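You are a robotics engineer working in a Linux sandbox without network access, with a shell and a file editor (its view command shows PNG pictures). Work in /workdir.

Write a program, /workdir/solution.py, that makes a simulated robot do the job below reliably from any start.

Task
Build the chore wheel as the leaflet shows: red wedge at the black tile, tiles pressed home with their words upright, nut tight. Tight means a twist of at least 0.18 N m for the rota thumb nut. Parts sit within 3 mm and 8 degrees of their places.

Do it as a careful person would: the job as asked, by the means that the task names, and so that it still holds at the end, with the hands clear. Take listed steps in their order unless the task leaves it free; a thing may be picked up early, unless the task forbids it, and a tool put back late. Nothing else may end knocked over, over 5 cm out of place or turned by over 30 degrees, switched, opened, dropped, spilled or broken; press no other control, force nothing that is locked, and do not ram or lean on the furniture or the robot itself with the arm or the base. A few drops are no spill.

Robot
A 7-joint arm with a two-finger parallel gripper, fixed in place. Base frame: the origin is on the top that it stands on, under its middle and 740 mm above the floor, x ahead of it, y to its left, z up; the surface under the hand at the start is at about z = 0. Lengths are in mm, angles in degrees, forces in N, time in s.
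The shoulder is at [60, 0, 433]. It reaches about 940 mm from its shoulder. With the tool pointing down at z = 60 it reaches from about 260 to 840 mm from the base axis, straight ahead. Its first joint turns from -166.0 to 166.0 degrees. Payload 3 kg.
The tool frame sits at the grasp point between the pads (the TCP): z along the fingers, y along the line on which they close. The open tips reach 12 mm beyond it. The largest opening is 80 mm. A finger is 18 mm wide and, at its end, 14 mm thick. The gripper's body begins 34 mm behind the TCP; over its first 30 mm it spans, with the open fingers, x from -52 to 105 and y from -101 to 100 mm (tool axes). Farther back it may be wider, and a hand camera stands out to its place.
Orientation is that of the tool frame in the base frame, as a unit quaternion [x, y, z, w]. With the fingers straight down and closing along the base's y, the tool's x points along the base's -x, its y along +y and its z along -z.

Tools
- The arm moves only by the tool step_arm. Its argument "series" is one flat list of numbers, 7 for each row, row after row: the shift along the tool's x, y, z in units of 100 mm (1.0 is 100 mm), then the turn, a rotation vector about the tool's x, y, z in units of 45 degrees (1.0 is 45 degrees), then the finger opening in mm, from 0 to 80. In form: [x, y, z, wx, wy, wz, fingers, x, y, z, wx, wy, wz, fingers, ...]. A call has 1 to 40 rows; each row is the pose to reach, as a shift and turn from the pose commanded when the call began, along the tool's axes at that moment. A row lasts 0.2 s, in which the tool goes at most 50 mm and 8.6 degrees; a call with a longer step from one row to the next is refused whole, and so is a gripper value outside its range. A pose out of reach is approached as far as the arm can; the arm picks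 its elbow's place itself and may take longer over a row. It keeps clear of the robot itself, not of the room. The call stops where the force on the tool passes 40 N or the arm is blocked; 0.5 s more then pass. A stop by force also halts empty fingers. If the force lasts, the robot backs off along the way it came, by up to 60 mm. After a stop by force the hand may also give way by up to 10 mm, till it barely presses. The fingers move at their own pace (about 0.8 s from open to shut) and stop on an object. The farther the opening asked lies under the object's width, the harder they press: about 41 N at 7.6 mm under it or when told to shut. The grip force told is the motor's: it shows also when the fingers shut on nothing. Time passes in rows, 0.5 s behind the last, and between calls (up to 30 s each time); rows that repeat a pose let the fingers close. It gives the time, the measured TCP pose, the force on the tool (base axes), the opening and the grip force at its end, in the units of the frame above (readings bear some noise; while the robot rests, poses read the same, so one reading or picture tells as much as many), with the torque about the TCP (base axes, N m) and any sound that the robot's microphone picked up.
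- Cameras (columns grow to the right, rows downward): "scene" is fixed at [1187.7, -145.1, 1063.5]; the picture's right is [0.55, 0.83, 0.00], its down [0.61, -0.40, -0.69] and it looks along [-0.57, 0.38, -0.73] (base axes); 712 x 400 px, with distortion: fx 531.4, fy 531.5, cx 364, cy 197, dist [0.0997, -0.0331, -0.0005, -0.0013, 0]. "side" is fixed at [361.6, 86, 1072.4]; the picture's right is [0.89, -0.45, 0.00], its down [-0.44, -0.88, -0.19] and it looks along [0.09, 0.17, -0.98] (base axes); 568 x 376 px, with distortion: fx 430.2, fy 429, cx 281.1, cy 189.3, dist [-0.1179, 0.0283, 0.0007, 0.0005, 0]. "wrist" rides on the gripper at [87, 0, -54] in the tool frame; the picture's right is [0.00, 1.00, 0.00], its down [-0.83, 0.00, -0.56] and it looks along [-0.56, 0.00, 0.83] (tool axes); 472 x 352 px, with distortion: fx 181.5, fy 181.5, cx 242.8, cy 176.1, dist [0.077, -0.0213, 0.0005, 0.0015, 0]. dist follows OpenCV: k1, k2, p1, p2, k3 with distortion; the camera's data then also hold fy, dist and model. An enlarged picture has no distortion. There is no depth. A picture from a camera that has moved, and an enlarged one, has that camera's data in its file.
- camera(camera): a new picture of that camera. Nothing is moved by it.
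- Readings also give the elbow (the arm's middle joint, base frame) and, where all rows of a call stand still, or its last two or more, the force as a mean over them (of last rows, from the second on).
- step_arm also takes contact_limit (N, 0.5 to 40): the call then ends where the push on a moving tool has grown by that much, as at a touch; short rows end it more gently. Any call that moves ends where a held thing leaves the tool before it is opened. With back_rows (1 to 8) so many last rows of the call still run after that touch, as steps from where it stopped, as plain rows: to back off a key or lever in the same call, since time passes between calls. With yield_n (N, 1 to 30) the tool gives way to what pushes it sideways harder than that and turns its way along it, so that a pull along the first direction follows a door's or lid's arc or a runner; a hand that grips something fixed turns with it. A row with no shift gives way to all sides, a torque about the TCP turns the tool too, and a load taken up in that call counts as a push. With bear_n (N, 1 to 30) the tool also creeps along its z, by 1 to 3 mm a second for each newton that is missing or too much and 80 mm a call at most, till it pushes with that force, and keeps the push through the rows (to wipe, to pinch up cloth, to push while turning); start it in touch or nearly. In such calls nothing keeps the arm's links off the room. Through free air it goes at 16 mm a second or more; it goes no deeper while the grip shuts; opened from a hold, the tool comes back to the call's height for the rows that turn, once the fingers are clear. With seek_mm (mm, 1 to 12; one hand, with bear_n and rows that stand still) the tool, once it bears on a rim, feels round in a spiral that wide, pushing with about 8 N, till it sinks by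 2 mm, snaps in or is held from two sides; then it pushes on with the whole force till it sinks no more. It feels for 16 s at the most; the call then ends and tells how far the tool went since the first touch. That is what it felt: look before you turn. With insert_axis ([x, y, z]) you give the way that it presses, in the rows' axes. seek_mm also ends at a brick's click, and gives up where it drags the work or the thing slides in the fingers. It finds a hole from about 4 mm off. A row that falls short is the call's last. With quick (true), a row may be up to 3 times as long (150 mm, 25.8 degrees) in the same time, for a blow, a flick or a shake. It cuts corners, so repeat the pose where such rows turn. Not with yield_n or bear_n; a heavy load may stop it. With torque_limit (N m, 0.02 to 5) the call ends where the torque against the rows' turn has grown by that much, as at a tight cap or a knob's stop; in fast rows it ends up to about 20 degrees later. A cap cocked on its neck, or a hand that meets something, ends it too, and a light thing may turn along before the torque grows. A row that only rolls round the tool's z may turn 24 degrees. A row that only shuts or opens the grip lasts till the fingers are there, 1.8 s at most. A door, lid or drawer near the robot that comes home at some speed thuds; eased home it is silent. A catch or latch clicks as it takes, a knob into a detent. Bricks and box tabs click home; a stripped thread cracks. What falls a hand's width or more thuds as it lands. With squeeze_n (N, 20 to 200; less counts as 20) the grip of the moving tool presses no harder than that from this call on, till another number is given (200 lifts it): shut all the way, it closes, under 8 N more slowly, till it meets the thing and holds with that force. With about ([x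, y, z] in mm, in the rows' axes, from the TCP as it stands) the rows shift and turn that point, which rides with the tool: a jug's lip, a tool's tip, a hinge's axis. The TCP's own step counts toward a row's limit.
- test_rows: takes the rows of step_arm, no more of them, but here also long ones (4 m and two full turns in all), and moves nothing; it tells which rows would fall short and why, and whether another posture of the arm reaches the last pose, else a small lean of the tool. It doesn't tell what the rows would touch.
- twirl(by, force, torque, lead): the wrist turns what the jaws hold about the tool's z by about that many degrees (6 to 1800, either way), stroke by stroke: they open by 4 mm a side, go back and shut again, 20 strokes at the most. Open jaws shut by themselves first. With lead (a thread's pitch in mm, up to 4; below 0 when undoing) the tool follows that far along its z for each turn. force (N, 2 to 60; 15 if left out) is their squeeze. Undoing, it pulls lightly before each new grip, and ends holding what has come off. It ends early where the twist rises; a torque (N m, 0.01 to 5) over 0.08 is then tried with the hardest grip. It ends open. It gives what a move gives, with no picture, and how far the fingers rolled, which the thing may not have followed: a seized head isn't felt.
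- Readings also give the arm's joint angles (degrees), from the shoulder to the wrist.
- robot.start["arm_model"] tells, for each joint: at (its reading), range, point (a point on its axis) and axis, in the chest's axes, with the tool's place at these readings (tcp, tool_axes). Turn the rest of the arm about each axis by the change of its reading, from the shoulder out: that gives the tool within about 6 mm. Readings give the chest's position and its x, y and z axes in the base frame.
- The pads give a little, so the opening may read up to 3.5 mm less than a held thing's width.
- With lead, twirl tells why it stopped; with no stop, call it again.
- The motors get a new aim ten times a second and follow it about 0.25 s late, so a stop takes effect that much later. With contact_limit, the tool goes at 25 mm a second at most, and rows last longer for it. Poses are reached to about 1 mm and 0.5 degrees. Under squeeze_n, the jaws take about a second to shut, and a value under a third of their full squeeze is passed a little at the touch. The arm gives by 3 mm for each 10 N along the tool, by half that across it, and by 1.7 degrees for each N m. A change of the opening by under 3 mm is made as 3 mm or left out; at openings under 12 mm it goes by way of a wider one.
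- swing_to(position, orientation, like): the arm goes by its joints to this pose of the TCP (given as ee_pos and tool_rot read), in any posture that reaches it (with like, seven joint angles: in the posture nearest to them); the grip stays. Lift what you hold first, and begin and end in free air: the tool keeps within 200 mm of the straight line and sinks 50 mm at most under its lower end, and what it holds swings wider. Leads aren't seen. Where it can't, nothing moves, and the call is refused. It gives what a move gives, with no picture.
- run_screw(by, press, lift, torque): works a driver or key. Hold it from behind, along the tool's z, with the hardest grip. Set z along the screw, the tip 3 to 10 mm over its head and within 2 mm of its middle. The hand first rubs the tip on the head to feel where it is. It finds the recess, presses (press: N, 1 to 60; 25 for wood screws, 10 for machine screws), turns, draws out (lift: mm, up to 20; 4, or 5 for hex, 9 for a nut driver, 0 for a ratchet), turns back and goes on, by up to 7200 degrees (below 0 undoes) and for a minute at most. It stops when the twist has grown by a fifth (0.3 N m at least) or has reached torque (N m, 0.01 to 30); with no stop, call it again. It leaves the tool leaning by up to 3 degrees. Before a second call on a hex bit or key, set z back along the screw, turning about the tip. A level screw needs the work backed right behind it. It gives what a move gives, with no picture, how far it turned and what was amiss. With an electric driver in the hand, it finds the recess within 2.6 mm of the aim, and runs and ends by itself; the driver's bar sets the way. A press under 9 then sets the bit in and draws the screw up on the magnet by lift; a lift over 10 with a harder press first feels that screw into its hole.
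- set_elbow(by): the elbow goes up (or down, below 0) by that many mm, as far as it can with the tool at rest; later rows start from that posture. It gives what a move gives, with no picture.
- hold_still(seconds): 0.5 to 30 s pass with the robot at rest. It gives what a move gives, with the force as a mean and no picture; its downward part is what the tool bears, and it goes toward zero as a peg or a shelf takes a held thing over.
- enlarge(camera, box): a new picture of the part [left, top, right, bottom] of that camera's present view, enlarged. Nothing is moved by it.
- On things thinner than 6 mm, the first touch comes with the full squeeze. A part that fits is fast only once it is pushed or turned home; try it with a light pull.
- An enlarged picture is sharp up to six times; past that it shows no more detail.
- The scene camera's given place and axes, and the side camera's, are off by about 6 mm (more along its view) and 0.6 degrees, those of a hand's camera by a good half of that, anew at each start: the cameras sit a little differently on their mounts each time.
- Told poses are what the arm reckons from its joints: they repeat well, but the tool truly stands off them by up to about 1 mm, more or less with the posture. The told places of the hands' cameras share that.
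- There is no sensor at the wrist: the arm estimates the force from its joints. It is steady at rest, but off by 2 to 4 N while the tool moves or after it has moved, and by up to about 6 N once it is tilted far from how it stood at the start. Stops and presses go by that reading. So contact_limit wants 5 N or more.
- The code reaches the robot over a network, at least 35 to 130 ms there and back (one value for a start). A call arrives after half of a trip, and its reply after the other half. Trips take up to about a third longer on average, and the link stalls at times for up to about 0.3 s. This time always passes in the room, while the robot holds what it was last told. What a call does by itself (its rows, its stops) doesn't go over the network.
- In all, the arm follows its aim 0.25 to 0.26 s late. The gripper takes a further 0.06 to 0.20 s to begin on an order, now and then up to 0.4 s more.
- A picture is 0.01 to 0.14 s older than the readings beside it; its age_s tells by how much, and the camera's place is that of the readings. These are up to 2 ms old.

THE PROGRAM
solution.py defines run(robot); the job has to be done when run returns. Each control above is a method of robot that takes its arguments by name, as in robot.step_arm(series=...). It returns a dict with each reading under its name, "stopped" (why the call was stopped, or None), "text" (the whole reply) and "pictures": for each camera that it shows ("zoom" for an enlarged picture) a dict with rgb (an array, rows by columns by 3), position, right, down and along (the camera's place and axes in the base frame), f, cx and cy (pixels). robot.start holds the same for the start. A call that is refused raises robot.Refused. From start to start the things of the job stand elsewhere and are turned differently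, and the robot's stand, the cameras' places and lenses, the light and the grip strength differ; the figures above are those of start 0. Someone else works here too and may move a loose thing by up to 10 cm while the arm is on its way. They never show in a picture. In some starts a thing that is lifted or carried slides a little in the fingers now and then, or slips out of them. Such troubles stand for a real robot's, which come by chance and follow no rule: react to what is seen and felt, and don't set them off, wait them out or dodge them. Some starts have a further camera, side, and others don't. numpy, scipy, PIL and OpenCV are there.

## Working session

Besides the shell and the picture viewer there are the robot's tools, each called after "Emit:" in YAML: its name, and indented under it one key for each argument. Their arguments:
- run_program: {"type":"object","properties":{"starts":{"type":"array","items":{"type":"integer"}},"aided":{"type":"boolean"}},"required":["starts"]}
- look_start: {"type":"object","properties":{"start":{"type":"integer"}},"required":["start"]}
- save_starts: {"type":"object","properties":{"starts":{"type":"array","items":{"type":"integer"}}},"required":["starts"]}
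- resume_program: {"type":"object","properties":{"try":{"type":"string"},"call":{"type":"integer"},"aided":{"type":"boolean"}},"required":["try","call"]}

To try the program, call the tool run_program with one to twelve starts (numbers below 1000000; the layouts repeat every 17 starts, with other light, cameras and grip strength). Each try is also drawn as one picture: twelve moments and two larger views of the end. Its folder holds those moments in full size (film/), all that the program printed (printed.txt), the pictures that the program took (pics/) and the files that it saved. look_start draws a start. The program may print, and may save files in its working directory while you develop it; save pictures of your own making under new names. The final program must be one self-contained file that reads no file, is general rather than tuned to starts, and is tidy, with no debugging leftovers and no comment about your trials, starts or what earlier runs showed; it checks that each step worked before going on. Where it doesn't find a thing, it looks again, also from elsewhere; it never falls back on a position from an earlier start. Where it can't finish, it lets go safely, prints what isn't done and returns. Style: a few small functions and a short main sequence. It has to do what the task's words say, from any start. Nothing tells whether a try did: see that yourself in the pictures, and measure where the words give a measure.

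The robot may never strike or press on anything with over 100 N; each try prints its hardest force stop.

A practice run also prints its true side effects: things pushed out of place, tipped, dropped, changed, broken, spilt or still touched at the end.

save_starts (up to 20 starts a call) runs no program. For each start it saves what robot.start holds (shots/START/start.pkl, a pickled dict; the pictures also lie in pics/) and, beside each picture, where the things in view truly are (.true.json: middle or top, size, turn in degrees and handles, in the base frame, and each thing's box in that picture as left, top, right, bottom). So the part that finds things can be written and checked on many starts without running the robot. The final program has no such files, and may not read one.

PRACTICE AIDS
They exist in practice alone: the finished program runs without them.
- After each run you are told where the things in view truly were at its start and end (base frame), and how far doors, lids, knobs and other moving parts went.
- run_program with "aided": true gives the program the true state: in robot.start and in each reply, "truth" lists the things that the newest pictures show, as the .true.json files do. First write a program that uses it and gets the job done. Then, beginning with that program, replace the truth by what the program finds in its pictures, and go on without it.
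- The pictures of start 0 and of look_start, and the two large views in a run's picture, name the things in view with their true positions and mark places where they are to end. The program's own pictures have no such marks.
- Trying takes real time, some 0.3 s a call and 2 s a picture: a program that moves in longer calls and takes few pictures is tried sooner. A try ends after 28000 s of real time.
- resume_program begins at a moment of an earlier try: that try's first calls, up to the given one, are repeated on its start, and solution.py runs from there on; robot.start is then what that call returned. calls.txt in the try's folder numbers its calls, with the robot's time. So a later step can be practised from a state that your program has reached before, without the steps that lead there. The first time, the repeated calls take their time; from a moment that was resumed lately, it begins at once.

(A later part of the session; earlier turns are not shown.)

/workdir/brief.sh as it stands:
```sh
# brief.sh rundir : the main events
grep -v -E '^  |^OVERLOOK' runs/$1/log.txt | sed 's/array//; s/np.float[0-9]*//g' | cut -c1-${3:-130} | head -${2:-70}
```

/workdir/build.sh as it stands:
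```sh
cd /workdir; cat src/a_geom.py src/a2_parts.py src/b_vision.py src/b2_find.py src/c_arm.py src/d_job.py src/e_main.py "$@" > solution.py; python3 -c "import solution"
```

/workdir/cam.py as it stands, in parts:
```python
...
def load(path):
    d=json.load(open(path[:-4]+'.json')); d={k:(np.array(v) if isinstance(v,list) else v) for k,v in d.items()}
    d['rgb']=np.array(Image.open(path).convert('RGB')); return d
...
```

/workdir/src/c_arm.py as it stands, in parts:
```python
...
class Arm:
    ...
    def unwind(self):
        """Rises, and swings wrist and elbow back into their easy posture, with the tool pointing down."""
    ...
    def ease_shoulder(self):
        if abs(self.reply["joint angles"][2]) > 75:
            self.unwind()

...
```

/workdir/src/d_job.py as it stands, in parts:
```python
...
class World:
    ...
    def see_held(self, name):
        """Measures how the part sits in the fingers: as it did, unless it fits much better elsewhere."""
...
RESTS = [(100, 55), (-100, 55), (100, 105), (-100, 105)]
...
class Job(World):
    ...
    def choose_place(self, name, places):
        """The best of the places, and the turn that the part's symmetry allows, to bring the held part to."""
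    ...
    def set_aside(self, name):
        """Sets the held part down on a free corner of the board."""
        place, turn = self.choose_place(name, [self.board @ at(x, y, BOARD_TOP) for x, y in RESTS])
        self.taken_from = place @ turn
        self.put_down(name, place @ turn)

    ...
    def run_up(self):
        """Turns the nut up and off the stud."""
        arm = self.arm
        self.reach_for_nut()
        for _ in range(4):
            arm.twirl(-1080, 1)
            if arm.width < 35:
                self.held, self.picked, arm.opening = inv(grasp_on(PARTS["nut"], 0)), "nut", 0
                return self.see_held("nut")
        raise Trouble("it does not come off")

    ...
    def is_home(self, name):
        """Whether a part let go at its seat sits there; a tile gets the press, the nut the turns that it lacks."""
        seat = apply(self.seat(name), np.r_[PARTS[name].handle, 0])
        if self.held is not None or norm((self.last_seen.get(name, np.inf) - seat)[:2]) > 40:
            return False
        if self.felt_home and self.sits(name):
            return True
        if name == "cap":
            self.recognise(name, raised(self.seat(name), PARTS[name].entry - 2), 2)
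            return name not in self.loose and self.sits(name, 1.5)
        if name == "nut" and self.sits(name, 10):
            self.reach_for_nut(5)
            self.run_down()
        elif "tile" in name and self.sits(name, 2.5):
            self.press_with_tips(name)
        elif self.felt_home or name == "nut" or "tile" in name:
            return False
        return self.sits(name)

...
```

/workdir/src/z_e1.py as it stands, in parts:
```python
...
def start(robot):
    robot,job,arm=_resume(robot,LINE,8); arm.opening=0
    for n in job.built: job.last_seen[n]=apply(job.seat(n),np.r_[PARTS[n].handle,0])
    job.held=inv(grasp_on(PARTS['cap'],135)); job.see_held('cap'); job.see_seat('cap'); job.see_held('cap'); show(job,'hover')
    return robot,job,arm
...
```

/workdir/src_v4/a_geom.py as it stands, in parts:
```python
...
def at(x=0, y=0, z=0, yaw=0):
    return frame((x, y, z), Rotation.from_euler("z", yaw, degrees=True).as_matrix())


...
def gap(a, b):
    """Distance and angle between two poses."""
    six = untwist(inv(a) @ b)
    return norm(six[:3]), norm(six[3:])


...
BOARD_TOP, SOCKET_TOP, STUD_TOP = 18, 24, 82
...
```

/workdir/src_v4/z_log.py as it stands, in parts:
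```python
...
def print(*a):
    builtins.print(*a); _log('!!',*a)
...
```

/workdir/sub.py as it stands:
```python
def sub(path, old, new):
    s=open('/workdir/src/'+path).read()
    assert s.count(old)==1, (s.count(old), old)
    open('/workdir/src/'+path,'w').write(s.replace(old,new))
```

```bash
cd /workdir && grep -E "SEEN|GRASP|SEATED|OVERLOOK|WEDGES|!!|TIGHT|rolled|sway|insert" runs/047_start70/log.txt | grep -v "see_held" | sed 's/array//; s/np.float[0-9]*//g; s/ j \[[^]]*\]//' | cut -c1-210
```

```text
!! 432.4 41.5 31.0
OVERLOOK [380.94 270.99  -0.  ] True t 450.0
SEEN cap (([381.04, 272.83,  60.59]), (-3.1), (0.0), (1.0))
SEATED red wedge spin 0.4 t 462.5
WEDGES True ['cap', 'nut']
GRASP cap yaw 45 lean 0 43 [421.32  40.36  89.09  41.87] t 462.5
SEEN cap (([380.93, 270.54,  57.53]), (-2.4), (3.7), (1.0))
    feel<insert [ 0.47  0.04  1.48  0.36 -0.03  0.13] F [1.1, 3.1, 4.5] w 42.5 t 487.3 
    sway_home<fit_in [ 0.02 -0.15  0.27  0.34 -0.11  0.12] F [2.5, 2.4, 3.2] w 42.5 t 490.7 
SEATED cap spin 0.5 t 495.9
WEDGES True ['nut']
GRASP nut yaw 75 lean 47 30 [245.1   79.16  21.16  74.7 ] t 495.9
SEEN nut (([105.58, 242.34,   4.18]), (-1.9), (0.0), (1.0))
GRASP nut yaw 120 lean 0 30 [531.17  37.01  34.39  41.41] t 527.1
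SEEN nut (([482.81, 318.72,  19.43]), (-78.5), (0.2), (1.0))
    feel<insert [ -0.1   -0.28   6.69   0.03  -0.22 -74.97] F [2.8, 0.7, -0.2] w 29.5 t 551.5 stopped in row 6: touch
    feel<insert [ -0.13  -0.3    6.69  -0.08  -0.16 -74.97] F [0.4, -1.8, 3.1] w 29.5 t 552.3 
    twirl<run_down<fit_in [380.6 271.9  91.1] F [1.6, 1.4, 1.0] w 45.5 t 617.4 fingers rolled: 1050.0 | strokes: 7
    twirl<run_down<fit_in [380.8 271.7  88.5] F [3.8, 1.4, -0.4] w 46.0 t 685.4 fingers rolled: 900.0 | strokes: 6
    twirl<run_down<fit_in [380.6 271.8  87.1] F [0.0, 2.6, -0.6] w 44.8 t 720.2 fingers rolled: 209.0 | strokes: 4 | stopped: the twist at the wrist rose to the torque asked for
SEATED nut spin 0.2 t 730.3
    twirl<tighten [380.3 271.   86.8] F [1.2, 2.0, -1.3] w 46.2 t 758.1 fingers rolled: 120.0 | strokes: 3
    twirl<tighten [380.1 271.   86.5] F [3.3, 3.0, -1.1] w 45.0 t 772.3 fingers rolled: 19.0 | strokes: 2 | stopped: the twist at the wrist rose to the torque asked for
SEATED nut spin 0.1 t 789.5
TIGHT [380.33 271.     0.42] -3.9 spin 0.1
WEDGES True []
OVERLOOK [380.3  271.04   0.  ] True t 799.4
SEEN red wedge (([382.5 , 306.95,  34.27]), (-3.4), (0.5), (1.0))
SEATED nut spin 0.1 t 810.4
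    twirl<run_up<take_off [379.1 270.8  90.4] F [3.4, 2.8, -0.7] w 44.8 t 886.9 fingers rolled: -960.0 | strokes: 6
    twirl<run_up<take_off [379.  270.6  93. ] F [-0.1, 1.8, -2.2] w 44.8 t 961.7 fingers rolled: -900.0 | strokes: 6
    twirl<run_up<take_off [378.3 270.4  98.7] F [2.1, 3.5, -1.4] w 28.8 t 1005.6 fingers rolled: -540.0 | strokes: 4 | stopped: it has come off its thread and is still held
OVERLOOK [380.07 271.4    0.  ] False t 1025.6
SEATED cap spin 0.9 t 1025.6
GRASP cap yaw -60 lean 0 43 [418.75  40.4   73.95 -62.83] t 1025.6
SEEN cap (([378.54, 270.4 ,  45.4 ]), (-2.4), (0.2), (1.0))
SEATED red wedge spin 0.7 t 1056.2
WEDGES True ['cap', 'nut']
GRASP cap yaw -60 lean 0 43 [400.24  56.2   46.71 -48.68] t 1056.2
SEEN cap (([283.46, 332.66,  32.27]), (11.1), (19.2), (1.0))
!! cap - it is not where it was
OVERLOOK [378.78 271.18   0.  ] True t 1076.1
SEATED red wedge spin 0.3 t 1088.2
WEDGES True ['cap', 'nut']
GRASP cap yaw 45 lean 0 43 [397.52  57.37  59.18  56.3 ] t 1088.2
SEEN cap (([283.6 , 332.78,  31.72]), (8.2), (19.2), (1.0))
    feel<insert [ 0.2   0.02  2.16  0.29 -0.04 45.16] F [0.9, 1.3, 3.4] w 42.5 t 1115.4 
    sway_home<fit_in [-0.04 -0.24  0.71  0.36 -0.16 45.24] F [-0.3, 1.1, 2.3] w 42.5 t 1118.7 
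    sway_home<fit_in [-0.24 -0.35 -0.19  0.36 -0.16 45.16] F [1.4, 2.7, 2.5] w 42.5 t 1121.9 
SEATED cap spin 0.3 t 1127.3
WEDGES True ['nut']
GRASP nut yaw 135 lean 0 30 [401.44  56.08  34.23  86.09] t 1127.3
SEEN nut (([283.86, 331.22,  18.41]), (-47.4), (0.1), (1.0))
    feel<insert [ -0.05   0.15   7.22   0.29   0.09 -89.93] F [1.2, 1.5, 2.4] w 29.5 t 1148.4 
    twirl<run_down<fit_in [378.9 270.8  92.3] F [2.9, 1.4, -0.8] w 45.5 t 1212.8 fingers rolled: 1050.0 | strokes: 7
    twirl<run_down<fit_in [379.2 270.5  88.4] F [2.8, 3.2, -2.6] w 45.2 t 1276.6 fingers rolled: 900.0 | strokes: 6
    twirl<run_down<fit_in [379.3 270.4  87.5] F [3.8, 1.7, -0.6] w 45.2 t 1311.9 fingers rolled: 209.0 | strokes: 4 | stopped: the twist at the wrist rose to the torque asked for
SEATED nut spin 0.5 t 1315.8
    twirl<tighten [379.3 270.4  87.5] F [2.2, 1.5, 1.5] w 45.8 t 1336.2 fingers rolled: 11.0 | strokes: 2 | stopped: the twist at the wrist rose to the torque asked for
SEATED nut spin 0.3 t 1351.2
TIGHT [379.18 270.02   0.36] -3.5 spin 0.3
WEDGES True []
```

View /workdir/runs/047_start70/film.png

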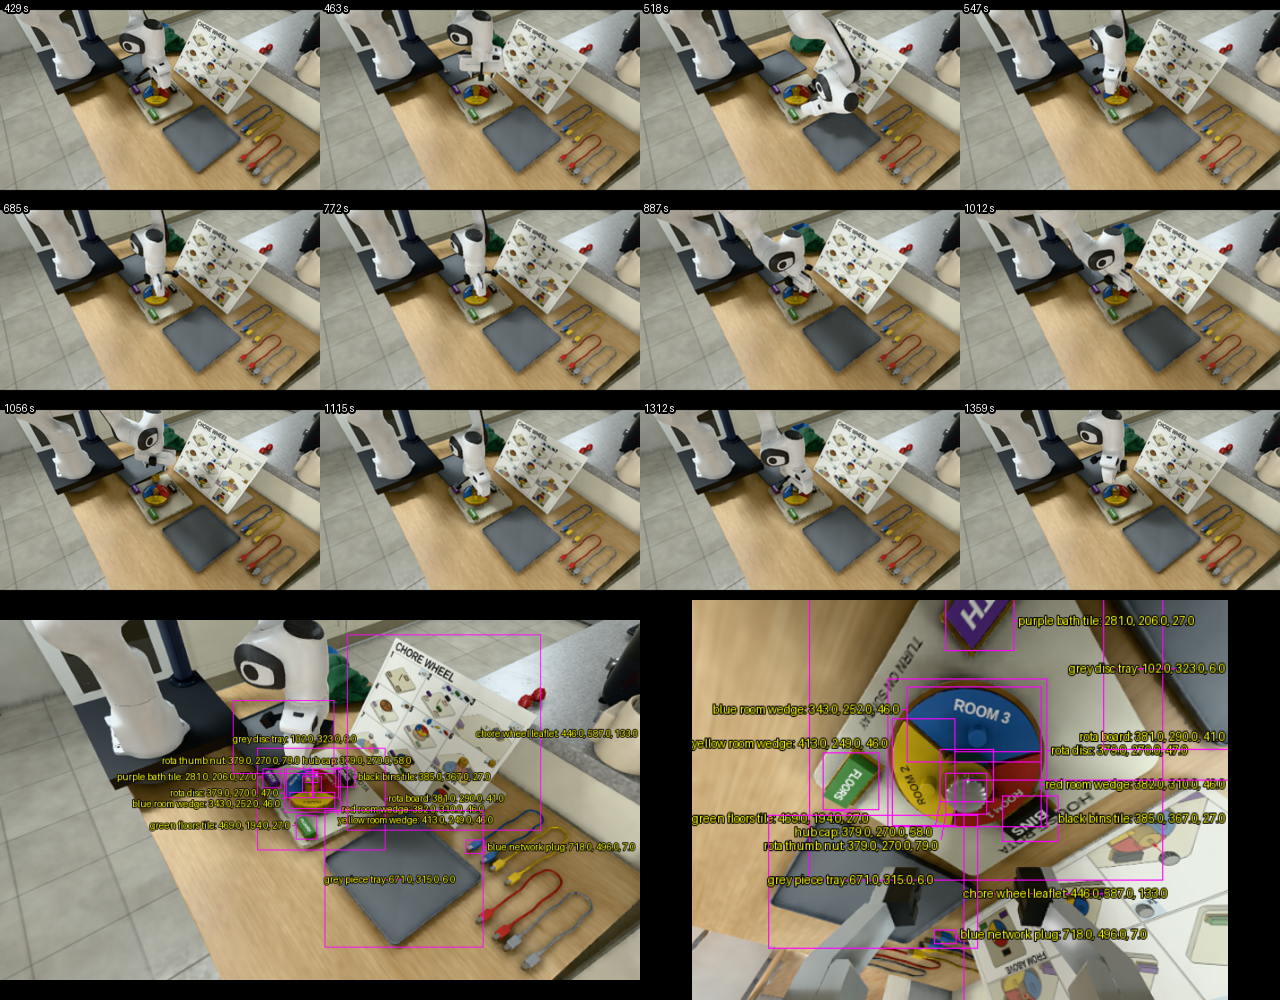

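```bash
cd /workdir && python3 - <<'E'
from sub import sub
sub('d_job.py','''        place, turn = self.choose_place(name, [self.board @ at(x, y, BOARD_TOP) for x, y in RESTS])
''','''        rests = [self.board @ at(x, y, BOARD_TOP) for x, y in RESTS]
        free = [rest for rest in rests if all(gap(rest, pose)[0] > 65 for pose in self.loose.values())]
        place, turn = self.choose_place(name, free)
''')
sub('d_job.py','''"nut", 0
                return self.see_held("nut")''','''"nut", 0
                arm.unwind()
                return self.see_held("nut")''')
sub('d_job.py','PARTS[name].entry - 2), 2)','PARTS[name].entry - 6), 2)')
E
sh build.sh src/z_log.py; grep -n "arm fell short" -B14 runs/041_start63/log.txt | grep -v "^\S*  \[" | sed 's/array//; s/np.float[0-9]*//g' | cut -c1-330 | head -24
```

```text
158-SEEN blue wedge (([ 261.69, -486.  ,    4.11]), (-89.8), (0.1), (1.0))
159-    feel<pick [ 261.4 -485.7   28.1] F [1.1, -0.9, 1.4] w 24.1 j [-58, 94, 57, -118] t 278.0 
160-    pick [ 261.4 -485.5   28. ] F [1.0, -0.9, 1.3] w 24.1 j [-58, 94, 57, -118] t 279.2 
162-    grip<pick [ 261.5 -485.5   27.9] F [0.9, -0.7, 1.4] w 12.6 j [-58, 94, 57, -118] t 280.5 
169-    go<bring [ 0.94  5.18 19.72 -0.37  0.02 -0.18] F [-0.1, -0.3, 0.8] w 12.6 j [-50, 131, 90, -209] t 291.1 out of reach, approached as far as the arm can: row 3 (row 3: joint 2, 7 at its end (1 is at the shoulder); short by 8.0 mm and 1.0 degrees)
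170-    go<bring [ 0.49  5.27 11.53  0.04  0.43 -0.17] F [-0.3, 0.3, 0.3] w 12.6 j [-49, 131, 90, -209] t 292.1 out of reach, approached as far as the arm can: row 2 (row 2: joint 2, 7 at its end (1 is at the shoulder); short by 3.0 mm and 0.0 degrees)
171-    go<bring [ 1.2   4.64 10.42  0.04  0.43 -0.17] F [-1.4, 0.0, 0.6] w 12.6 j [-49, 131, 90, -209] t 292.8 out of reach, approached as far as the arm can: row 1 (row 1: joint 2, 7 at its end (1 is at the shoulder); short by 5.0 mm and 0.0 degrees)
172:!! blue wedge - the arm fell short
173-    back_out<recover [ 1.79  3.74 10.22  0.04  0.43 -0.17] F [-0.9, -0.5, 0.1] w 12.6 j [-49, 131, 90, -209] t 294.0 
174-    feel<back_out [ 3.45  5.09 66.52 -0.37  0.02 -0.69] F [-1.4, -0.3, 0.8] w 12.6 j [-59, 122, 94, -209] t 297.1 
175-    go<unwind [ 3.41  5.   66.42 -0.37  0.02 -0.69] F [-1.4, -0.2, 0.7] w 12.6 j [-59, 122, 94, -209] t 297.8 out of reach, approached as far as the arm can: row 1 (row 1: joint 2, 4, 7 at its end (1 is at the shoulder); short by 11.0 mm and 0.0 degrees)
176-    go<unwind [ 6.62 -1.47 71.49 -0.69  0.5  -0.68] F [-0.4, -0.9, 1.2] w 12.6 j [-61, 120, 94, -209] t 298.7 out of reach, approached as far as the arm can: row 1 (row 1: joint 2, 7 at its end (1 is at the shoulder); short by 20.0 mm and 1.0 degrees)
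177-    go<unwind [ 8.42 -3.65 73.28 -0.69  0.5  -0.68] F [0.3, -0.1, 1.0] w 12.6 j [-62, 119, 94, -209] t 299.5 out of reach, approached as far as the arm can: row 1 (row 1: joint 2, 7 at its end (1 is at the shoulder); short by 31.0 mm and 1.0 degrees)
178:!! blue wedge - the arm fell short
```

```bash
cd /workdir && sed -n '140,158p;178,200p' runs/041_start63/log.txt | grep -v "^  \[" | sed 's/array//; s/np.float[0-9]*//g' | cut -c1-200; grep -h "at its end" runs/04[01]_*/log.txt runs/03[89]_*/log.txt | wc -l;  grep -c "at its end" runs/04[01]_*/log.txt runs/03[89]_*/log.txt | grep -v ":0"; python3 - <<'E'
import pickle,glob
s=pickle.load(open(sorted(glob.glob('shots/*/start.pkl'))[0],'rb'))
for j in s['arm_model']['joints'] if 'joints' in s['arm_model'] else [s['arm_model']]: print(j)
E
```

```text
    grip<pick [315.3  45.2  36.3] F [-0.2, 0.4, -0.6] w 27.5 j [-43, 120, 40, -66] t 247.0 
    go<bring [ -0.2   -0.01  56.94   0.11  -0.12 120.1 ] F [-0.3, -1.2, 0.0] w 27.9 j [-66, 101, 51, -108] t 254.5 
    feel<insert [ -0.59   0.     1.34   0.11  -0.12 120.1 ] F [-0.6, 0.8, -0.2] w 27.9 j [-54, 112, 51, -113] t 263.1 
    feel<insert [ -0.43   0.02  -0.26  -0.01  -0.19 120.1 ] F [-1.2, -0.3, 1.1] w 27.9 j [-54, 112, 51, -113] t 264.0 
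    grip<let_go [ -0.58   0.19  -1.49  -0.02  -0.07 120.13] F [-1.0, 0.9, -0.8] w 38.1 j [-54, 112, 51, -113] t 265.3 
    let_go<fit_in [ 232.  -236.4   63.6] F [0.0, -0.1, -0.6] w 38.1 j [-54, 111, 51, -113] t 266.1 
    grip<let_go [ 231.5 -236.9  118.7] F [-1.9, 0.0, -0.6] w 79.9 j [-66, 100, 50, -108] t 269.0 
SEATED disc spin 0 t 269.0
GRASP blue wedge yaw 90 lean 0 13 [526.65 -67.55  27.49   0.38] t 269.0
SEEN blue wedge (([ 261.69, -486.  ,    4.11]), (-89.8), (0.1), (1.0))
!! blue wedge - the arm fell short
    back_out<recover [ 8.42 -3.65 73.28 -0.69  0.5  -0.68] F [0.3, 0.0, 0.9] w 12.6 j [-62, 119, 94, -209] t 300.6 
    feel<put_down [ -71.4  -276.98  -28.81   -0.21    0.26 -112.7 ] F [0.7, 1.3, 0.7] w 12.6 j [-61, 97, 61, -118] t 310.7 stopped in row 14: touch
    feel<put_down [ -71.36 -276.9   -28.81    0.01    0.41 -112.7 ] F [1.1, 0.5, 0.8] w 12.6 j [-61, 97, 61, -118] t 312.1 stopped in row 4: touch
    grip<let_go [ -71.45 -276.86  -28.81    0.01    0.41 -112.7 ] F [0.8, 0.4, 0.3] w 22.4 j [-61, 97, 61, -118] t 313.2 
    let_go<put_down [ 260.4 -486.4   31.8] F [1.6, 0.1, 0.5] w 22.4 j [-61, 97, 61, -118] t 313.9 
    grip<let_go [ 260.  -485.9   87.1] F [-1.2, 0.7, -0.2] w 79.9 j [-66, 92, 64, -118] t 317.1 
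    unwind<recover [ 260.3 -486.8  165.2] F [-0.6, -0.6, -1.4] w 79.9 j [-1, 1, 25, 0] t 323.4 
OVERLOOK [ 232.15 -236.24   -0.  ] True t 328.4
BOARD [ 232.03 -236.69   -0.19] -97.17826005989593 spin 0.24332505335065774
OVERLOOK [ 225.96 -486.06    0.  ] True t 334.4
SEEN blue wedge (([ 259.62, -486.99,    3.86]), (-89.5), (0.0), (1.0))
7
runs/041_start63/log.txt:6
runs/038_start64/log.txt:1
{'at': [3.19, -10.31, -6.9, 150.23, -1.94, 40.05, -2.12], 'range': [[-164.0, 164.0], [-99.0, 99.0], [-164.0, 164.0], [6.0, 174.0], [-164.0, 164.0], [-33.0, 179.0], [-209.0, 119.0]], 'point': [[60.0, 0.0, 0.0], [60.0, 0.0, 0.0], [3.5, -3.1, 310.9], [84.5, -8.6, 325.6], [394.3, -22.9, 84.6], [394.3, -22.9, 84.6], [482.2, -26.1, -22.4]], 'axis': [[0.0, 0.0, 1.0], [-0.0557, 0.9984, 0.0], [-0.1787, -0.01, 0.9838], [0.0628, 0.9978, 0.0215], [0.6427, -0.0239, -0.7657], [0.0369, 0.9993, -0.0002], [-0.0003, -0.0002, -1.0]], 'slides': [False, False, False, False, False, False, False], 'tcp': [482.2, -26.2, -122.4], 'tool_axes': [[-1.0, -0.0001, 0.0003], [-0.0001, 1.0, -0.0002], [-0.0003, -0.0002, -1.0]]}
```

```bash
cd /workdir && python3 - <<'E'
from sub import sub
sub('c_arm.py','''        if abs(self.reply["joint angles"][2]) > 75:
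''','''        if abs(self.reply["joint angles"][2]) > 60 or abs(self.reply["joint angles"][4]) > 100:
''')
E
sh build.sh src/z_log.py; cat moved.py; grep -n "STAND =" -A4 src/*.py | cut -c1-200; grep -n "def hand_boxes" -A22 src/a_geom.py | cut -c1-170; grep -E "SEEN (spacer|nut|cap|disc)|!!" runs/040_start26/log.txt | sed 's/array//; s/np.float[0-9]*//g' | head -12
```

```text
from lib import *
import json,sys
exec(open('src/d_job.py').read())
class FA:
    camera=np.array([[0,-0.8253,-0.5648,87],[1,0,0,0],[0,-0.5648,0.8253,-54],[0,0,0,1.]])
    hidden_share=Arm.hidden_share
def layout(s):
    T={}
    for f in glob.glob(f'shots/{s}/pics/*.true.json'):
        for t in json.load(open(f))['things']: T[t['name']]=t
    d=T['rota disc']; T['grey disc tray']=dict(name='grey disc tray',centre=apply(at(*d['centre'][:2],0,d['yaw']),np.array([0,-45,6.])),size=[240,260,12],yaw=d['yaw'])
    return T
def make(s,name):
    T=layout(s); job=Job(FA()); P={NAMES[k]:tpose(t) for k,t in T.items() if k in NAMES}
    job.board=job.leaflet=P['board']; k=list(PARTS).index(name); job.built=list(PARTS)[:k]
    job.loose={n:P[n] for n in list(PARTS)[k:] if n in P}
    return job,T
def foot(n,pose):
    return apply(pose,PARTS[n].shape.edges[:,:3])
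def samples(job,T,name,rng,count):
    p0=job.loose[name]; trays=[t for k,t in T.items() if k in('grey piece tray','grey disc tray')]
    tray=min(trays,key=lambda t:norm(np.array(t['centre'][:2])-p0[:2,3])); tp=at(*tray['centre'][:2],0,tray['yaw'])
    out=[]
    for _ in range(400):
        d=rng.choice([30,30,45,60,80]); a=rng.uniform(0,6.283); p=at(d*np.cos(a),d*np.sin(a))@p0
        f=foot(name,p)
        if (abs(apply(inv(tp),f)[:,:2])>np.array(tray['size'][:2])/2-6).any(): continue
        if any(PARTS[n].shape.distance(apply(inv(q),f))<5 for n,q in job.loose.items() if n!=name): continue
        out.append(p)
        if len(out)==count: break
    return out
def options(name):
    part=PARTS[name]
    return [(grasp_on(part, yaw, lean), width) for yaw, width in part.grips for lean in ((42, 47) if name == "spacer" else (0, 20, 33, 40, 47))]
def one(a):
    s,name=a; job,T=make(s,name); rng=np.random.default_rng(s)
    if name not in job.loose: return s,name,[],[]
    try: S=samples(job,T,name,rng,30)
    except ValueError: return s,name,[],[]
    res=[]
    for p in S:
        job.loose[name]=p
        res.append(any(job.clearance(p@g,w+10,name)>0 for g,w in options(name)))
    return s,name,res,[p[:2,3].round().tolist() for p,r in zip(S,res) if not r]
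if __name__=='__main__':
    from multiprocessing import Pool
    import collections
    tot=collections.defaultdict(list)
    for s,name,res,bad in Pool(2).imap(one,[(s,n) for s in (0,2,3,4,6,12,13,15,16) for n in ('spacer','disc','cap','nut')]):
        tot[name]+=res
        if bad: print(s,name,bad)
    print({k:f'{len(v)-sum(v)}/{len(v)}' for k,v in tot.items()})
    print({k:(t['centre'],t['size']) for k,t in layout(9).items() if 'tray' in k})
src/a_geom.py:224:STAND = Shape().solid(oblong(347, 347, -26.5, 43.5), 68, 100).solid(circle(72, *SHOULDER, 16), 100, 500)
src/a_geom.py-225-LEAFLET = Shape().add(Shape().solid(oblong(560, 200, 0, 100), 0, 310), twist([0, 165, 0, -29, 0, 0]))
196:def hand_boxes(opening):
197-    """Fingers, palm, back plate, camera and wrist: width, depth, x, y, low, high in tool axes."""
198-    fingers = [box for side in (-1, 1) for box in (
199-        (18, 14.5, 0, side * (opening / 2 + 7.25), -6, 12),
200-        (20, 14, 0, side * (opening / 2 + 14), -14, -6),
201-        (21, 16, 0, side * (opening / 2 + 19), -34, -14))]
202-    return fingers + [(42, 200, 0, 0, -55, -34), (62, 204, 0, 0, -130, -55), (24, 38, -40, 0, -98, -58),
203-                      (16, 30, 82, 0, -84, -57), (24, 30, 101, 0, -78, -46), (92, 92, 0, 0, -290, -130)]
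204-
205-
206-def hand_points(opening):
207-    grids = []
208-    for width, depth, x, y, low, high in hand_boxes(opening):
209-        spans = (x - width / 2, x + width / 2), (y - depth / 2, y + depth / 2), (low, high)
210-        step = 4.5 if depth < 20 else 12 if low > -140 else 40
211-        ticks = [np.linspace(a, b, int((b - a) / step) + 2) for a, b in spans]
212-        grids.append(np.stack(np.meshgrid(*ticks), -1).reshape(-1, 3))
213-    return np.vstack(grids)
214-
215-
216-def hand_shape(opening):
217-    shape = Shape()
218-    for width, depth, x, y, low, high in hand_boxes(opening)[:7]:
SEEN disc (([  3.66, 365.09,   3.99]), (0.3), (0.0), (1.0))
SEEN spacer (([ 72.49, 238.78,   3.53]), (0.0), (0.0), (1.0))
SEEN cap (([-63.61, 237.84,   3.74]), (-0.2), (0.0), (1.0))
SEEN nut (([  4.45, 238.88,   3.68]), (-1.2), (0.0), (1.0))
SEEN spacer (([ 72.26, 238.53,   4.37]), (-0.2), (0.0), (1.0))
!! spacer - the fingers met something
SEEN spacer (([ 45.47, 251.59,   4.02]), (-0.5), (0.0), (1.0))
SEEN nut (([  4.6 , 238.57,   3.27]), (-0.7), (0.0), (1.0))
!! spacer - there is no way to take hold of it
SEEN disc (([  3.89, 365.04,   4.18]), (0.2), (0.0), (1.0))
SEEN spacer (([ 45.21, 251.4 ,   4.05]), (0.2), (0.0), (1.0))
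SEEN cap (([-63.44, 237.56,   3.67]), (0.1), (0.0), (1.0))
```

Emit:
run_program:
  starts: [82,83,84,85,86,87,88,89]

```text
start 82: the program ran to its end; ended at 774 s after 373 calls; force stops 0; side effects: none; picture: runs/048_start82/film.png
truly, at the start (base frame, mm): rota board middle [377.0, 357.0, 41.0], turned 1.0 degrees; nylon spacer middle [173.0, 238.0, 9.0], turned 180.0 degrees; rota disc middle [105.0, 365.0, 23.0], turned 0.0 degrees; hub cap middle [37.0, 238.0, 17.0], turned -180.0 degrees; red room wedge middle [615.0, 231.0, 17.0], turned -6.0 degrees; yellow room wedge middle [633.0, 392.0, 17.0], turned -6.0 degrees; blue room wedge middle [624.0, 312.0, 17.0], turned -6.0 degrees; rota thumb nut middle [105.0, 238.0, 12.0], turned -180.0 degrees; black bins tile middle [724.0, 213.0, 13.0], turned 84.0 degrees; green floors tile middle [743.0, 384.0, 13.0], turned 84.0 degrees; purple bath tile middle [733.0, 299.0, 13.0], turned 84.0 degrees; grey piece tray middle [664.0, 307.0, 6.0], turned -6.0 degrees; chore wheel leaflet middle [372.0, 611.0, 133.0], turned 2.0 degrees; blue network plug middle [718.0, 497.0, 7.0], turned -157.0 degrees
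truly, at the end (base frame, mm): rota board middle [377.0, 355.0, 41.0], turned 1.0 degrees; nylon spacer middle [377.0, 335.0, 23.0], turned 135.0 degrees; rota disc middle [377.0, 334.0, 47.0], turned 2.0 degrees; hub cap middle [376.0, 334.0, 58.0], turned 141.0 degrees; red room wedge middle [375.0, 375.0, 46.0], turned 2.0 degrees; yellow room wedge middle [412.0, 316.0, 46.0], turned -119.0 degrees; blue room wedge middle [343.0, 313.0, 46.0], turned 121.0 degrees; rota thumb nut middle [377.0, 335.0, 79.0], turned 95.0 degrees; black bins tile middle [375.0, 432.0, 27.0], turned 1.0 degrees; green floors tile middle [472.0, 266.0, 27.0], turned 1.0 degrees; purple bath tile middle [284.0, 263.0, 27.0], turned 1.0 degrees; chore wheel leaflet middle [372.0, 611.0, 133.0], turned 2.0 degrees; grey disc tray middle [105.0, 320.0, 6.0], turned 0.0 degrees; grey piece tray middle [664.0, 307.0, 6.0], turned -6.0 degrees; blue network plug middle [718.0, 497.0, 7.0], turned -157.0 degrees; blue network plug middle [758.0, 497.0, 7.0], turned 29.0 degrees
green tile - the fingers met something
The chore wheel is built and its nut is tight.

start 83: the program ran to its end; ended at 747 s after 362 calls; force stops 0; side effects: none; picture: runs/048_start83/film.png
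truly, at the start (base frame, mm): rota board middle [261.0, -383.0, 41.0], turned -86.0 degrees; nylon spacer middle [188.0, -173.0, 9.0], turned 90.0 degrees; rota disc middle [315.0, -105.0, 23.0], turned -90.0 degrees; hub cap middle [188.0, -37.0, 17.0], turned 90.0 degrees; red room wedge middle [190.0, -635.0, 17.0], turned -90.0 degrees; yellow room wedge middle [352.0, -635.0, 17.0], turned -90.0 degrees; blue room wedge middle [271.0, -635.0, 17.0], turned -90.0 degrees; rota thumb nut middle [188.0, -105.0, 12.0], turned 90.0 degrees; black bins tile middle [184.0, -745.0, 13.0], turned 0.0 degrees; green floors tile middle [356.0, -745.0, 13.0], turned 0.0 degrees; purple bath tile middle [270.0, -745.0, 13.0], turned 0.0 degrees; grey piece tray middle [270.0, -675.0, 6.0], turned -90.0 degrees; chore wheel leaflet middle [519.0, -397.0, 133.0], turned -89.0 degrees
truly, at the end (base frame, mm): rota board middle [260.0, -381.0, 41.0], turned -86.0 degrees; nylon spacer middle [240.0, -383.0, 23.0], turned 79.0 degrees; rota disc middle [240.0, -382.0, 47.0], turned -86.0 degrees; hub cap middle [239.0, -383.0, 58.0], turned 17.0 degrees; red room wedge middle [279.0, -380.0, 46.0], turned -86.0 degrees; yellow room wedge middle [222.0, -418.0, 46.0], turned 154.0 degrees; blue room wedge middle [217.0, -349.0, 46.0], turned 34.0 degrees; rota thumb nut middle [240.0, -382.0, 79.0], turned 35.0 degrees; black bins tile middle [336.0, -376.0, 27.0], turned -86.0 degrees; green floors tile middle [176.0, -481.0, 27.0], turned -86.0 degrees; purple bath tile middle [163.0, -293.0, 27.0], turned -86.0 degrees; chore wheel leaflet middle [519.0, -397.0, 133.0], turned -89.0 degrees; grey disc tray middle [270.0, -105.0, 6.0], turned -90.0 degrees; grey piece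 tray middle [270.0, -675.0, 6.0], turned -90.0 degrees; blue network plug middle [447.0, -718.0, 7.0], turned 113.0 degrees; blue network plug middle [447.0, -758.0, 7.0], turned -61.0 degrees
The chore wheel is built and its nut is tight.

start 84: the program ran to its end; ended at 731 s after 342 calls; force stops 0; side effects: none; picture: runs/048_start84/film.png
truly, at the start (base frame, mm): rota board middle [315.0, -248.0, 41.0], turned -90.0 degrees; nylon spacer middle [235.0, -30.0, 9.0], turned 87.0 degrees; rota disc middle [366.0, 32.0, 23.0], turned -93.0 degrees; hub cap middle [243.0, 106.0, 17.0], turned 87.0 degrees; red room wedge middle [240.0, -483.0, 17.0], turned -90.0 degrees; yellow room wedge middle [402.0, -482.0, 17.0], turned -90.0 degrees; blue room wedge middle [321.0, -482.0, 17.0], turned -90.0 degrees; rota thumb nut middle [239.0, 38.0, 12.0], turned 87.0 degrees; black bins tile middle [235.0, -593.0, 13.0], turned 0.0 degrees; green floors tile middle [407.0, -592.0, 13.0], turned 0.0 degrees; purple bath tile middle [321.0, -592.0, 13.0], turned 0.0 degrees; chore wheel leaflet middle [584.0, -226.0, 133.0], turned -92.0 degrees; hulled strawberry middle [790.0, -400.0, 187.0], turned 90.0 degrees; grey disc tray middle [321.0, 34.0, 6.0], turned -93.0 degrees
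truly, at the end (base frame, mm): rota board middle [313.0, -245.0, 41.0], turned -90.0 degrees; nylon spacer middle [293.0, -245.0, 23.0], turned -48.0 degrees; rota disc middle [293.0, -245.0, 47.0], turned -93.0 degrees; hub cap middle [293.0, -246.0, 58.0], turned -110.0 degrees; red room wedge middle [333.0, -248.0, 46.0], turned -92.0 degrees; yellow room wedge middle [270.0, -279.0, 46.0], turned 147.0 degrees; blue room wedge middle [275.0, -209.0, 46.0], turned 27.0 degrees; rota thumb nut middle [293.0, -245.0, 79.0], turned -125.0 degrees; black bins tile middle [390.0, -246.0, 27.0], turned -90.0 degrees; green floors tile middle [223.0, -339.0, 27.0], turned -90.0 degrees; purple bath tile middle [223.0, -151.0, 27.0], turned -90.0 degrees; chore wheel leaflet middle [584.0, -226.0, 133.0], turned -92.0 degrees; grey piece tray middle [321.0, -522.0, 6.0], turned -90.0 degrees; grey disc tray middle [321.0, 34.0, 6.0], turned -93.0 degrees; blue network plug middle [497.0, -568.0, 7.0], turned 113.0 degrees; blue network plug middle [497.0, -608.0, 7.0], turned -61.0 degrees
The chore wheel is built and its nut is tight.

start 85: the program ran to its end; ended at 714 s after 357 calls; force stops 0; side effects: none; picture: runs/048_start85/film.png
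truly, at the start (base frame, mm): rota board middle [387.0, 317.0, 41.0], turned -4.0 degrees; nylon spacer middle [173.0, 238.0, 9.0], turned 180.0 degrees; rota disc middle [105.0, 365.0, 23.0], turned 0.0 degrees; hub cap middle [37.0, 238.0, 17.0], turned 180.0 degrees; red room wedge middle [629.0, 241.0, 17.0], turned -4.0 degrees; yellow room wedge middle [640.0, 403.0, 17.0], turned -4.0 degrees; blue room wedge middle [635.0, 322.0, 17.0], turned -4.0 degrees; rota thumb nut middle [105.0, 238.0, 12.0], turned 180.0 degrees; black bins tile middle [739.0, 228.0, 13.0], turned 86.0 degrees; green floors tile middle [750.0, 400.0, 13.0], turned 86.0 degrees; purple bath tile middle [745.0, 314.0, 13.0], turned 86.0 degrees
truly, at the end (base frame, mm): rota board middle [385.0, 318.0, 41.0], turned -4.0 degrees; nylon spacer middle [384.0, 298.0, 23.0], turned 83.0 degrees; rota disc middle [384.0, 297.0, 47.0], turned -6.0 degrees; hub cap middle [383.0, 298.0, 58.0], turned 129.0 degrees; red room wedge middle [388.0, 337.0, 46.0], turned -6.0 degrees; yellow room wedge middle [416.0, 274.0, 46.0], turned -126.0 degrees; blue room wedge middle [347.0, 280.0, 46.0], turned 114.0 degrees; rota thumb nut middle [384.0, 298.0, 79.0], turned 91.0 degrees; black bins tile middle [391.0, 394.0, 27.0], turned -4.0 degrees; green floors tile middle [472.0, 221.0, 27.0], turned -4.0 degrees; purple bath tile middle [285.0, 235.0, 27.0], turned -4.0 degrees; chore wheel leaflet middle [364.0, 619.0, 133.0], turned 1.0 degrees; grey disc tray middle [105.0, 320.0, 6.0], turned 0.0 degrees; grey piece tray middle [675.0, 319.0, 6.0], turned -4.0 degrees; blue network plug middle [718.0, 496.0, 7.0], turned -157.0 degrees
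The chore wheel is built and its nut is tight.

start 86: the program ran to its end; ended at 762 s after 380 calls; force stops 0; side effects: none; picture: runs/048_start86/film.png
truly, at the start (base frame, mm): rota board middle [303.0, 305.0, 41.0], turned 1.0 degrees; nylon spacer middle [76.0, 242.0, 9.0], turned -179.0 degrees; rota disc middle [6.0, 368.0, 23.0], turned 1.0 degrees; hub cap middle [-60.0, 239.0, 17.0], turned -179.0 degrees; red room wedge middle [535.0, 239.0, 17.0], turned 0.0 degrees; yellow room wedge middle [535.0, 401.0, 17.0], turned 0.0 degrees; blue room wedge middle [535.0, 320.0, 17.0], turned 0.0 degrees; rota thumb nut middle [8.0, 241.0, 12.0], turned -179.0 degrees; black bins tile middle [645.0, 234.0, 13.0], turned 90.0 degrees; green floors tile middle [645.0, 406.0, 13.0], turned 90.0 degrees; purple bath tile middle [645.0, 320.0, 13.0], turned 90.0 degrees
truly, at the end (base frame, mm): rota board middle [302.0, 304.0, 41.0], turned 1.0 degrees; nylon spacer middle [303.0, 284.0, 23.0], turned 106.0 degrees; rota disc middle [303.0, 284.0, 47.0], turned 2.0 degrees; hub cap middle [303.0, 284.0, 58.0], turned 136.0 degrees; red room wedge middle [302.0, 324.0, 46.0], turned 2.0 degrees; yellow room wedge middle [338.0, 266.0, 46.0], turned -118.0 degrees; blue room wedge middle [269.0, 263.0, 46.0], turned 122.0 degrees; rota thumb nut middle [303.0, 284.0, 79.0], turned 78.0 degrees; black bins tile middle [302.0, 381.0, 27.0], turned 1.0 degrees; green floors tile middle [397.0, 215.0, 27.0], turned 1.0 degrees; purple bath tile middle [209.0, 214.0, 27.0], turned 1.0 degrees; chore wheel leaflet middle [352.0, 612.0, 133.0], turned 2.0 degrees; grey piece tray middle [575.0, 320.0, 6.0], turned 0.0 degrees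; grey disc tray middle [7.0, 323.0, 6.0], turned 1.0 degrees; blue network plug middle [618.0, 497.0, 7.0], turned -157.0 degrees; blue network plug middle [658.0, 497.0, 7.0], turned 29.0 degrees
nut - it slipped out of the fingers
The chore wheel is built and its nut is tight.

start 87: the program ran to its end; ended at 913 s after 452 calls; force stops 0; side effects: none; picture: runs/048_start87/film.png
truly, at the start (base frame, mm): rota board middle [383.0, 291.0, 41.0], turned -4.0 degrees; nylon spacer middle [174.0, 244.0, 9.0], turned -177.0 degrees; rota disc middle [100.0, 368.0, 23.0], turned 3.0 degrees; hub cap middle [38.0, 238.0, 17.0], turned -177.0 degrees; red room wedge middle [632.0, 234.0, 17.0], turned 1.0 degrees; yellow room wedge middle [629.0, 395.0, 17.0], turned 1.0 degrees; blue room wedge middle [631.0, 314.0, 17.0], turned 1.0 degrees; rota thumb nut middle [106.0, 241.0, 12.0], turned -177.0 degrees; black bins tile middle [742.0, 230.0, 13.0], turned 91.0 degrees; green floors tile middle [739.0, 402.0, 13.0], turned 91.0 degrees; purple bath tile middle [741.0, 316.0, 13.0], turned 91.0 degrees; grey piece tray middle [671.0, 315.0, 6.0], turned 1.0 degrees; chore wheel leaflet middle [446.0, 587.0, 133.0], turned 2.0 degrees; blue network plug middle [718.0, 496.0, 7.0], turned -157.0 degrees
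truly, at the end (base frame, mm): rota board middle [383.0, 287.0, 41.0], turned -3.0 degrees; nylon spacer middle [382.0, 267.0, 23.0], turned 104.0 degrees; rota disc middle [382.0, 267.0, 47.0], turned -3.0 degrees; hub cap middle [383.0, 267.0, 58.0], turned 113.0 degrees; red room wedge middle [384.0, 307.0, 46.0], turned -3.0 degrees; yellow room wedge middle [415.0, 244.0, 46.0], turned -123.0 degrees; blue room wedge middle [346.0, 249.0, 46.0], turned 117.0 degrees; rota thumb nut middle [382.0, 267.0, 79.0], turned 69.0 degrees; black bins tile middle [387.0, 364.0, 27.0], turned -3.0 degrees; green floors tile middle [472.0, 192.0, 27.0], turned -3.0 degrees; purple bath tile middle [285.0, 202.0, 27.0], turned -3.0 degrees; chore wheel leaflet middle [446.0, 587.0, 133.0], turned 2.0 degrees; grey disc tray middle [102.0, 323.0, 6.0], turned 3.0 degrees; grey piece tray middle [671.0, 315.0, 6.0], turned 1.0 degrees; blue network plug middle [718.0, 496.0, 7.0], turned -157.0 degrees
yellow wedge - it does not sit in its place
red wedge - it slipped out of the fingers
nut - the fingers missed it
The chore wheel is built and its nut is tight.

start 88: the program ran to its end; ended at 926 s after 426 calls; force stops 0; side effects: none; picture: runs/048_start88/film.png
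truly, at the start (base frame, mm): rota board middle [325.0, 289.0, 41.0], turned -1.0 degrees; nylon spacer middle [123.0, 238.0, 9.0], turned 180.0 degrees; rota disc middle [55.0, 365.0, 23.0], turned 0.0 degrees; hub cap middle [-13.0, 238.0, 17.0], turned -180.0 degrees; red room wedge middle [577.0, 235.0, 17.0], turned -6.0 degrees; yellow room wedge middle [593.0, 396.0, 17.0], turned -6.0 degrees; blue room wedge middle [585.0, 315.0, 17.0], turned -6.0 degrees; rota thumb nut middle [55.0, 238.0, 12.0], turned -180.0 degrees; black bins tile middle [685.0, 218.0, 13.0], turned 84.0 degrees; green floors tile middle [703.0, 389.0, 13.0], turned 84.0 degrees; purple bath tile middle [694.0, 303.0, 13.0], turned 84.0 degrees; chore wheel leaflet middle [388.0, 603.0, 133.0], turned -1.0 degrees; grey disc tray middle [55.0, 320.0, 6.0], turned 0.0 degrees; hulled strawberry middle [500.0, 790.0, 187.0], turned 180.0 degrees; grey piece tray middle [625.0, 311.0, 6.0], turned -6.0 degrees; green t-shirt middle [-29.0, 588.0, 46.0], its own corners (two of the hem, then the upper outer ends) [[14.0, 687.0, 2.0], [-5.0, 655.0, 2.0], [-69.0, 685.0, 31.0], [-55.0, 685.0, 4.0]], the middle of its top edge [-50.0, 530.0, 79.0], 12% lying open
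truly, at the end (base frame, mm): rota board middle [325.0, 289.0, 41.0], turned -1.0 degrees; nylon spacer middle [123.0, 238.0, 9.0], turned 180.0 degrees; rota disc middle [55.0, 365.0, 23.0], turned 0.0 degrees; hub cap middle [-13.0, 238.0, 17.0], turned -180.0 degrees; red room wedge middle [577.0, 235.0, 17.0], turned -6.0 degrees; yellow room wedge middle [593.0, 396.0, 17.0], turned -6.0 degrees; blue room wedge middle [585.0, 315.0, 17.0], turned -6.0 degrees; rota thumb nut middle [55.0, 238.0, 12.0], turned -180.0 degrees; black bins tile middle [362.0, 444.0, 9.0], turned -22.0 degrees; green floors tile middle [417.0, 196.0, 27.0], turned -1.0 degrees; purple bath tile middle [229.0, 201.0, 27.0], turned -1.0 degrees; grey piece tray middle [625.0, 311.0, 6.0], turned -6.0 degrees; red network plug middle [796.0, 382.0, 7.0], turned -32.0 degrees; red network plug middle [836.0, 382.0, 7.0], turned -59.0 degrees; blue network plug middle [668.0, 497.0, 7.0], turned -157.0 degrees; grey network plug middle [860.0, 382.0, 7.0], turned -157.0 degrees
black tile - it slipped out of the fingers
black tile - it was not found
black tile - it was not found
black tile - it was not found
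black tile - it was not found
black tile - it was not found
black tile - it was not found
Not done (gave up): black tile, spacer, disc, blue wedge, yellow wedge, red wedge, cap, nut

start 89: the program ran to its end; ended at 809 s after 409 calls; force stops 1, the hardest at 45 N; side effects: none; picture: runs/048_start89/film.png
truly, at the start (base frame, mm): rota board middle [393.0, 310.0, 41.0], turned -1.0 degrees; nylon spacer middle [183.0, 237.0, 9.0], turned -177.0 degrees; rota disc middle [108.0, 360.0, 23.0], turned 3.0 degrees; hub cap middle [47.0, 230.0, 17.0], turned -177.0 degrees; red room wedge middle [635.0, 239.0, 17.0], turned 0.0 degrees; yellow room wedge middle [635.0, 401.0, 17.0], turned 0.0 degrees; blue room wedge middle [635.0, 320.0, 17.0], turned 0.0 degrees; rota thumb nut middle [115.0, 234.0, 12.0], turned -177.0 degrees; black bins tile middle [745.0, 234.0, 13.0], turned 90.0 degrees; green floors tile middle [745.0, 406.0, 13.0], turned 90.0 degrees; purple bath tile middle [745.0, 320.0, 13.0], turned 90.0 degrees
truly, at the end (base frame, mm): rota board middle [392.0, 308.0, 41.0], turned -1.0 degrees; nylon spacer middle [392.0, 288.0, 23.0], turned 8.0 degrees; rota disc middle [392.0, 287.0, 47.0], turned 0.0 degrees; hub cap middle [392.0, 287.0, 58.0], turned 141.0 degrees; red room wedge middle [392.0, 327.0, 46.0], turned 0.0 degrees; yellow room wedge middle [426.0, 267.0, 46.0], turned -120.0 degrees; blue room wedge middle [357.0, 267.0, 46.0], turned 119.0 degrees; rota thumb nut middle [392.0, 288.0, 79.0], turned 90.0 degrees; black bins tile middle [393.0, 385.0, 27.0], turned -1.0 degrees; green floors tile middle [485.0, 216.0, 27.0], turned -1.0 degrees; purple bath tile middle [297.0, 219.0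, 27.0], turned -1.0 degrees; grey disc tray middle [110.0, 316.0, 6.0], turned 3.0 degrees; grey piece tray middle [675.0, 320.0, 6.0], turned 0.0 degrees; chore wheel leaflet middle [439.0, 614.0, 133.0], turned 2.0 degrees; blue network plug middle [718.0, 496.0, 7.0], turned -157.0 degrees
spacer - it slipped out of the fingers
spacer - stopped in row 4: the force on the tool passed its limit at 45 N (the readings are from after the stop); the commanded pose is now the measured one
The chore wheel is built and its nut is tight.
```

```bash
cd /workdir; grep -n "black tile - it slipped" -B3 -A60 runs/048_start88/log.txt | grep -E "SEEN|GRASP|SEATED|OVERLOOK|BOARD|!!|go<" | sed 's/array//; s/np.float[0-9]*//g' | cut -c1-170 | head -32; grep -c . runs/048_start88/calls.txt; ls runs/048_start88/pics | wc -l
```

```text
88-    go<travel [10.25  0.3  81.66 -0.15 -0.2   2.41] F [3.0, 0.8, 0.5] w 0.0 j [9, -18, 14, -25] t 169.8 stopped in row 22: the held thing left the tool; the commanded 
89:!! black tile - it slipped out of the fingers
93-OVERLOOK [324.08 268.92   0.  ] True t 180.1
95-BOARD [324.19 268.34   0.24] -1.43816229850901 spin 0
100-NOT SEATED black tile spin 0 t 197.3
101-OVERLOOK [337.08 365.72   0.  ] True t 202.9
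102-OVERLOOK [337.08 365.72   0.  ] True t 210.8
103-OVERLOOK [327.42 398.81  -0.  ] True t 218.3
104-OVERLOOK [324.11 278.86   0.  ] True t 232.4
105-OVERLOOK [597.31 391.36  -0.  ] True t 242.5
107-SEEN blue wedge (([584.37, 310.22,   2.82]), (-5.8), (0.0), (1.0))
109-SEEN yellow wedge (([592.66, 391.36,   3.84]), (-5.9), (0.0), (1.0))
110-OVERLOOK [319.14  98.92   0.  ] True t 253.7
111-OVERLOOK [594.  271.4  -0. ] True t 261.4
113-SEEN blue wedge (([583.97, 310.53,   3.52]), (-6.0), (0.0), (1.0))
115-SEEN yellow wedge (([592.47, 391.53,   3.2 ]), (-6.0), (0.0), (1.0))
117-SEEN red wedge (([575.46, 229.72,   3.67]), (-6.1), (0.0), (1.0))
118-OVERLOOK [ 57.52 406.26   0.  ] True t 276.8
120-SEEN disc (([ 54.91, 365.11,   4.26]), (-0.0), (0.0), (1.0))
121-OVERLOOK [ 54.21 286.31   0.  ] True t 284.8
123-SEEN disc (([ 54.88, 365.24,   4.56]), (-0.1), (0.0), (1.0))
125-SEEN spacer (([123.08, 238.09,   3.19]), (-0.2), (0.0), (1.0))
127-SEEN cap (([-13.35, 238.17,   3.28]), (1.5), (0.0), (1.0))
129-SEEN nut (([ 55.15, 237.5 ,   3.4 ]), (1.8), (0.0), (1.0))
130-OVERLOOK [589.04  91.47   0.  ] True t 295.4
131-OVERLOOK [ 49.24 106.37   0.  ] False t 295.4
132-!! black tile - it was not found
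135-OVERLOOK [323.83 268.86   0.  ] True t 309.0
137-BOARD [324.05 268.46   0.09] -1.508326530293468 spin 0
142-NOT SEATED black tile spin 0 t 326.2
143-OVERLOOK [337.08 365.72   0.  ] True t 331.8
144-OVERLOOK [337.08 365.72   0.  ] True t 339.4
426
384
```

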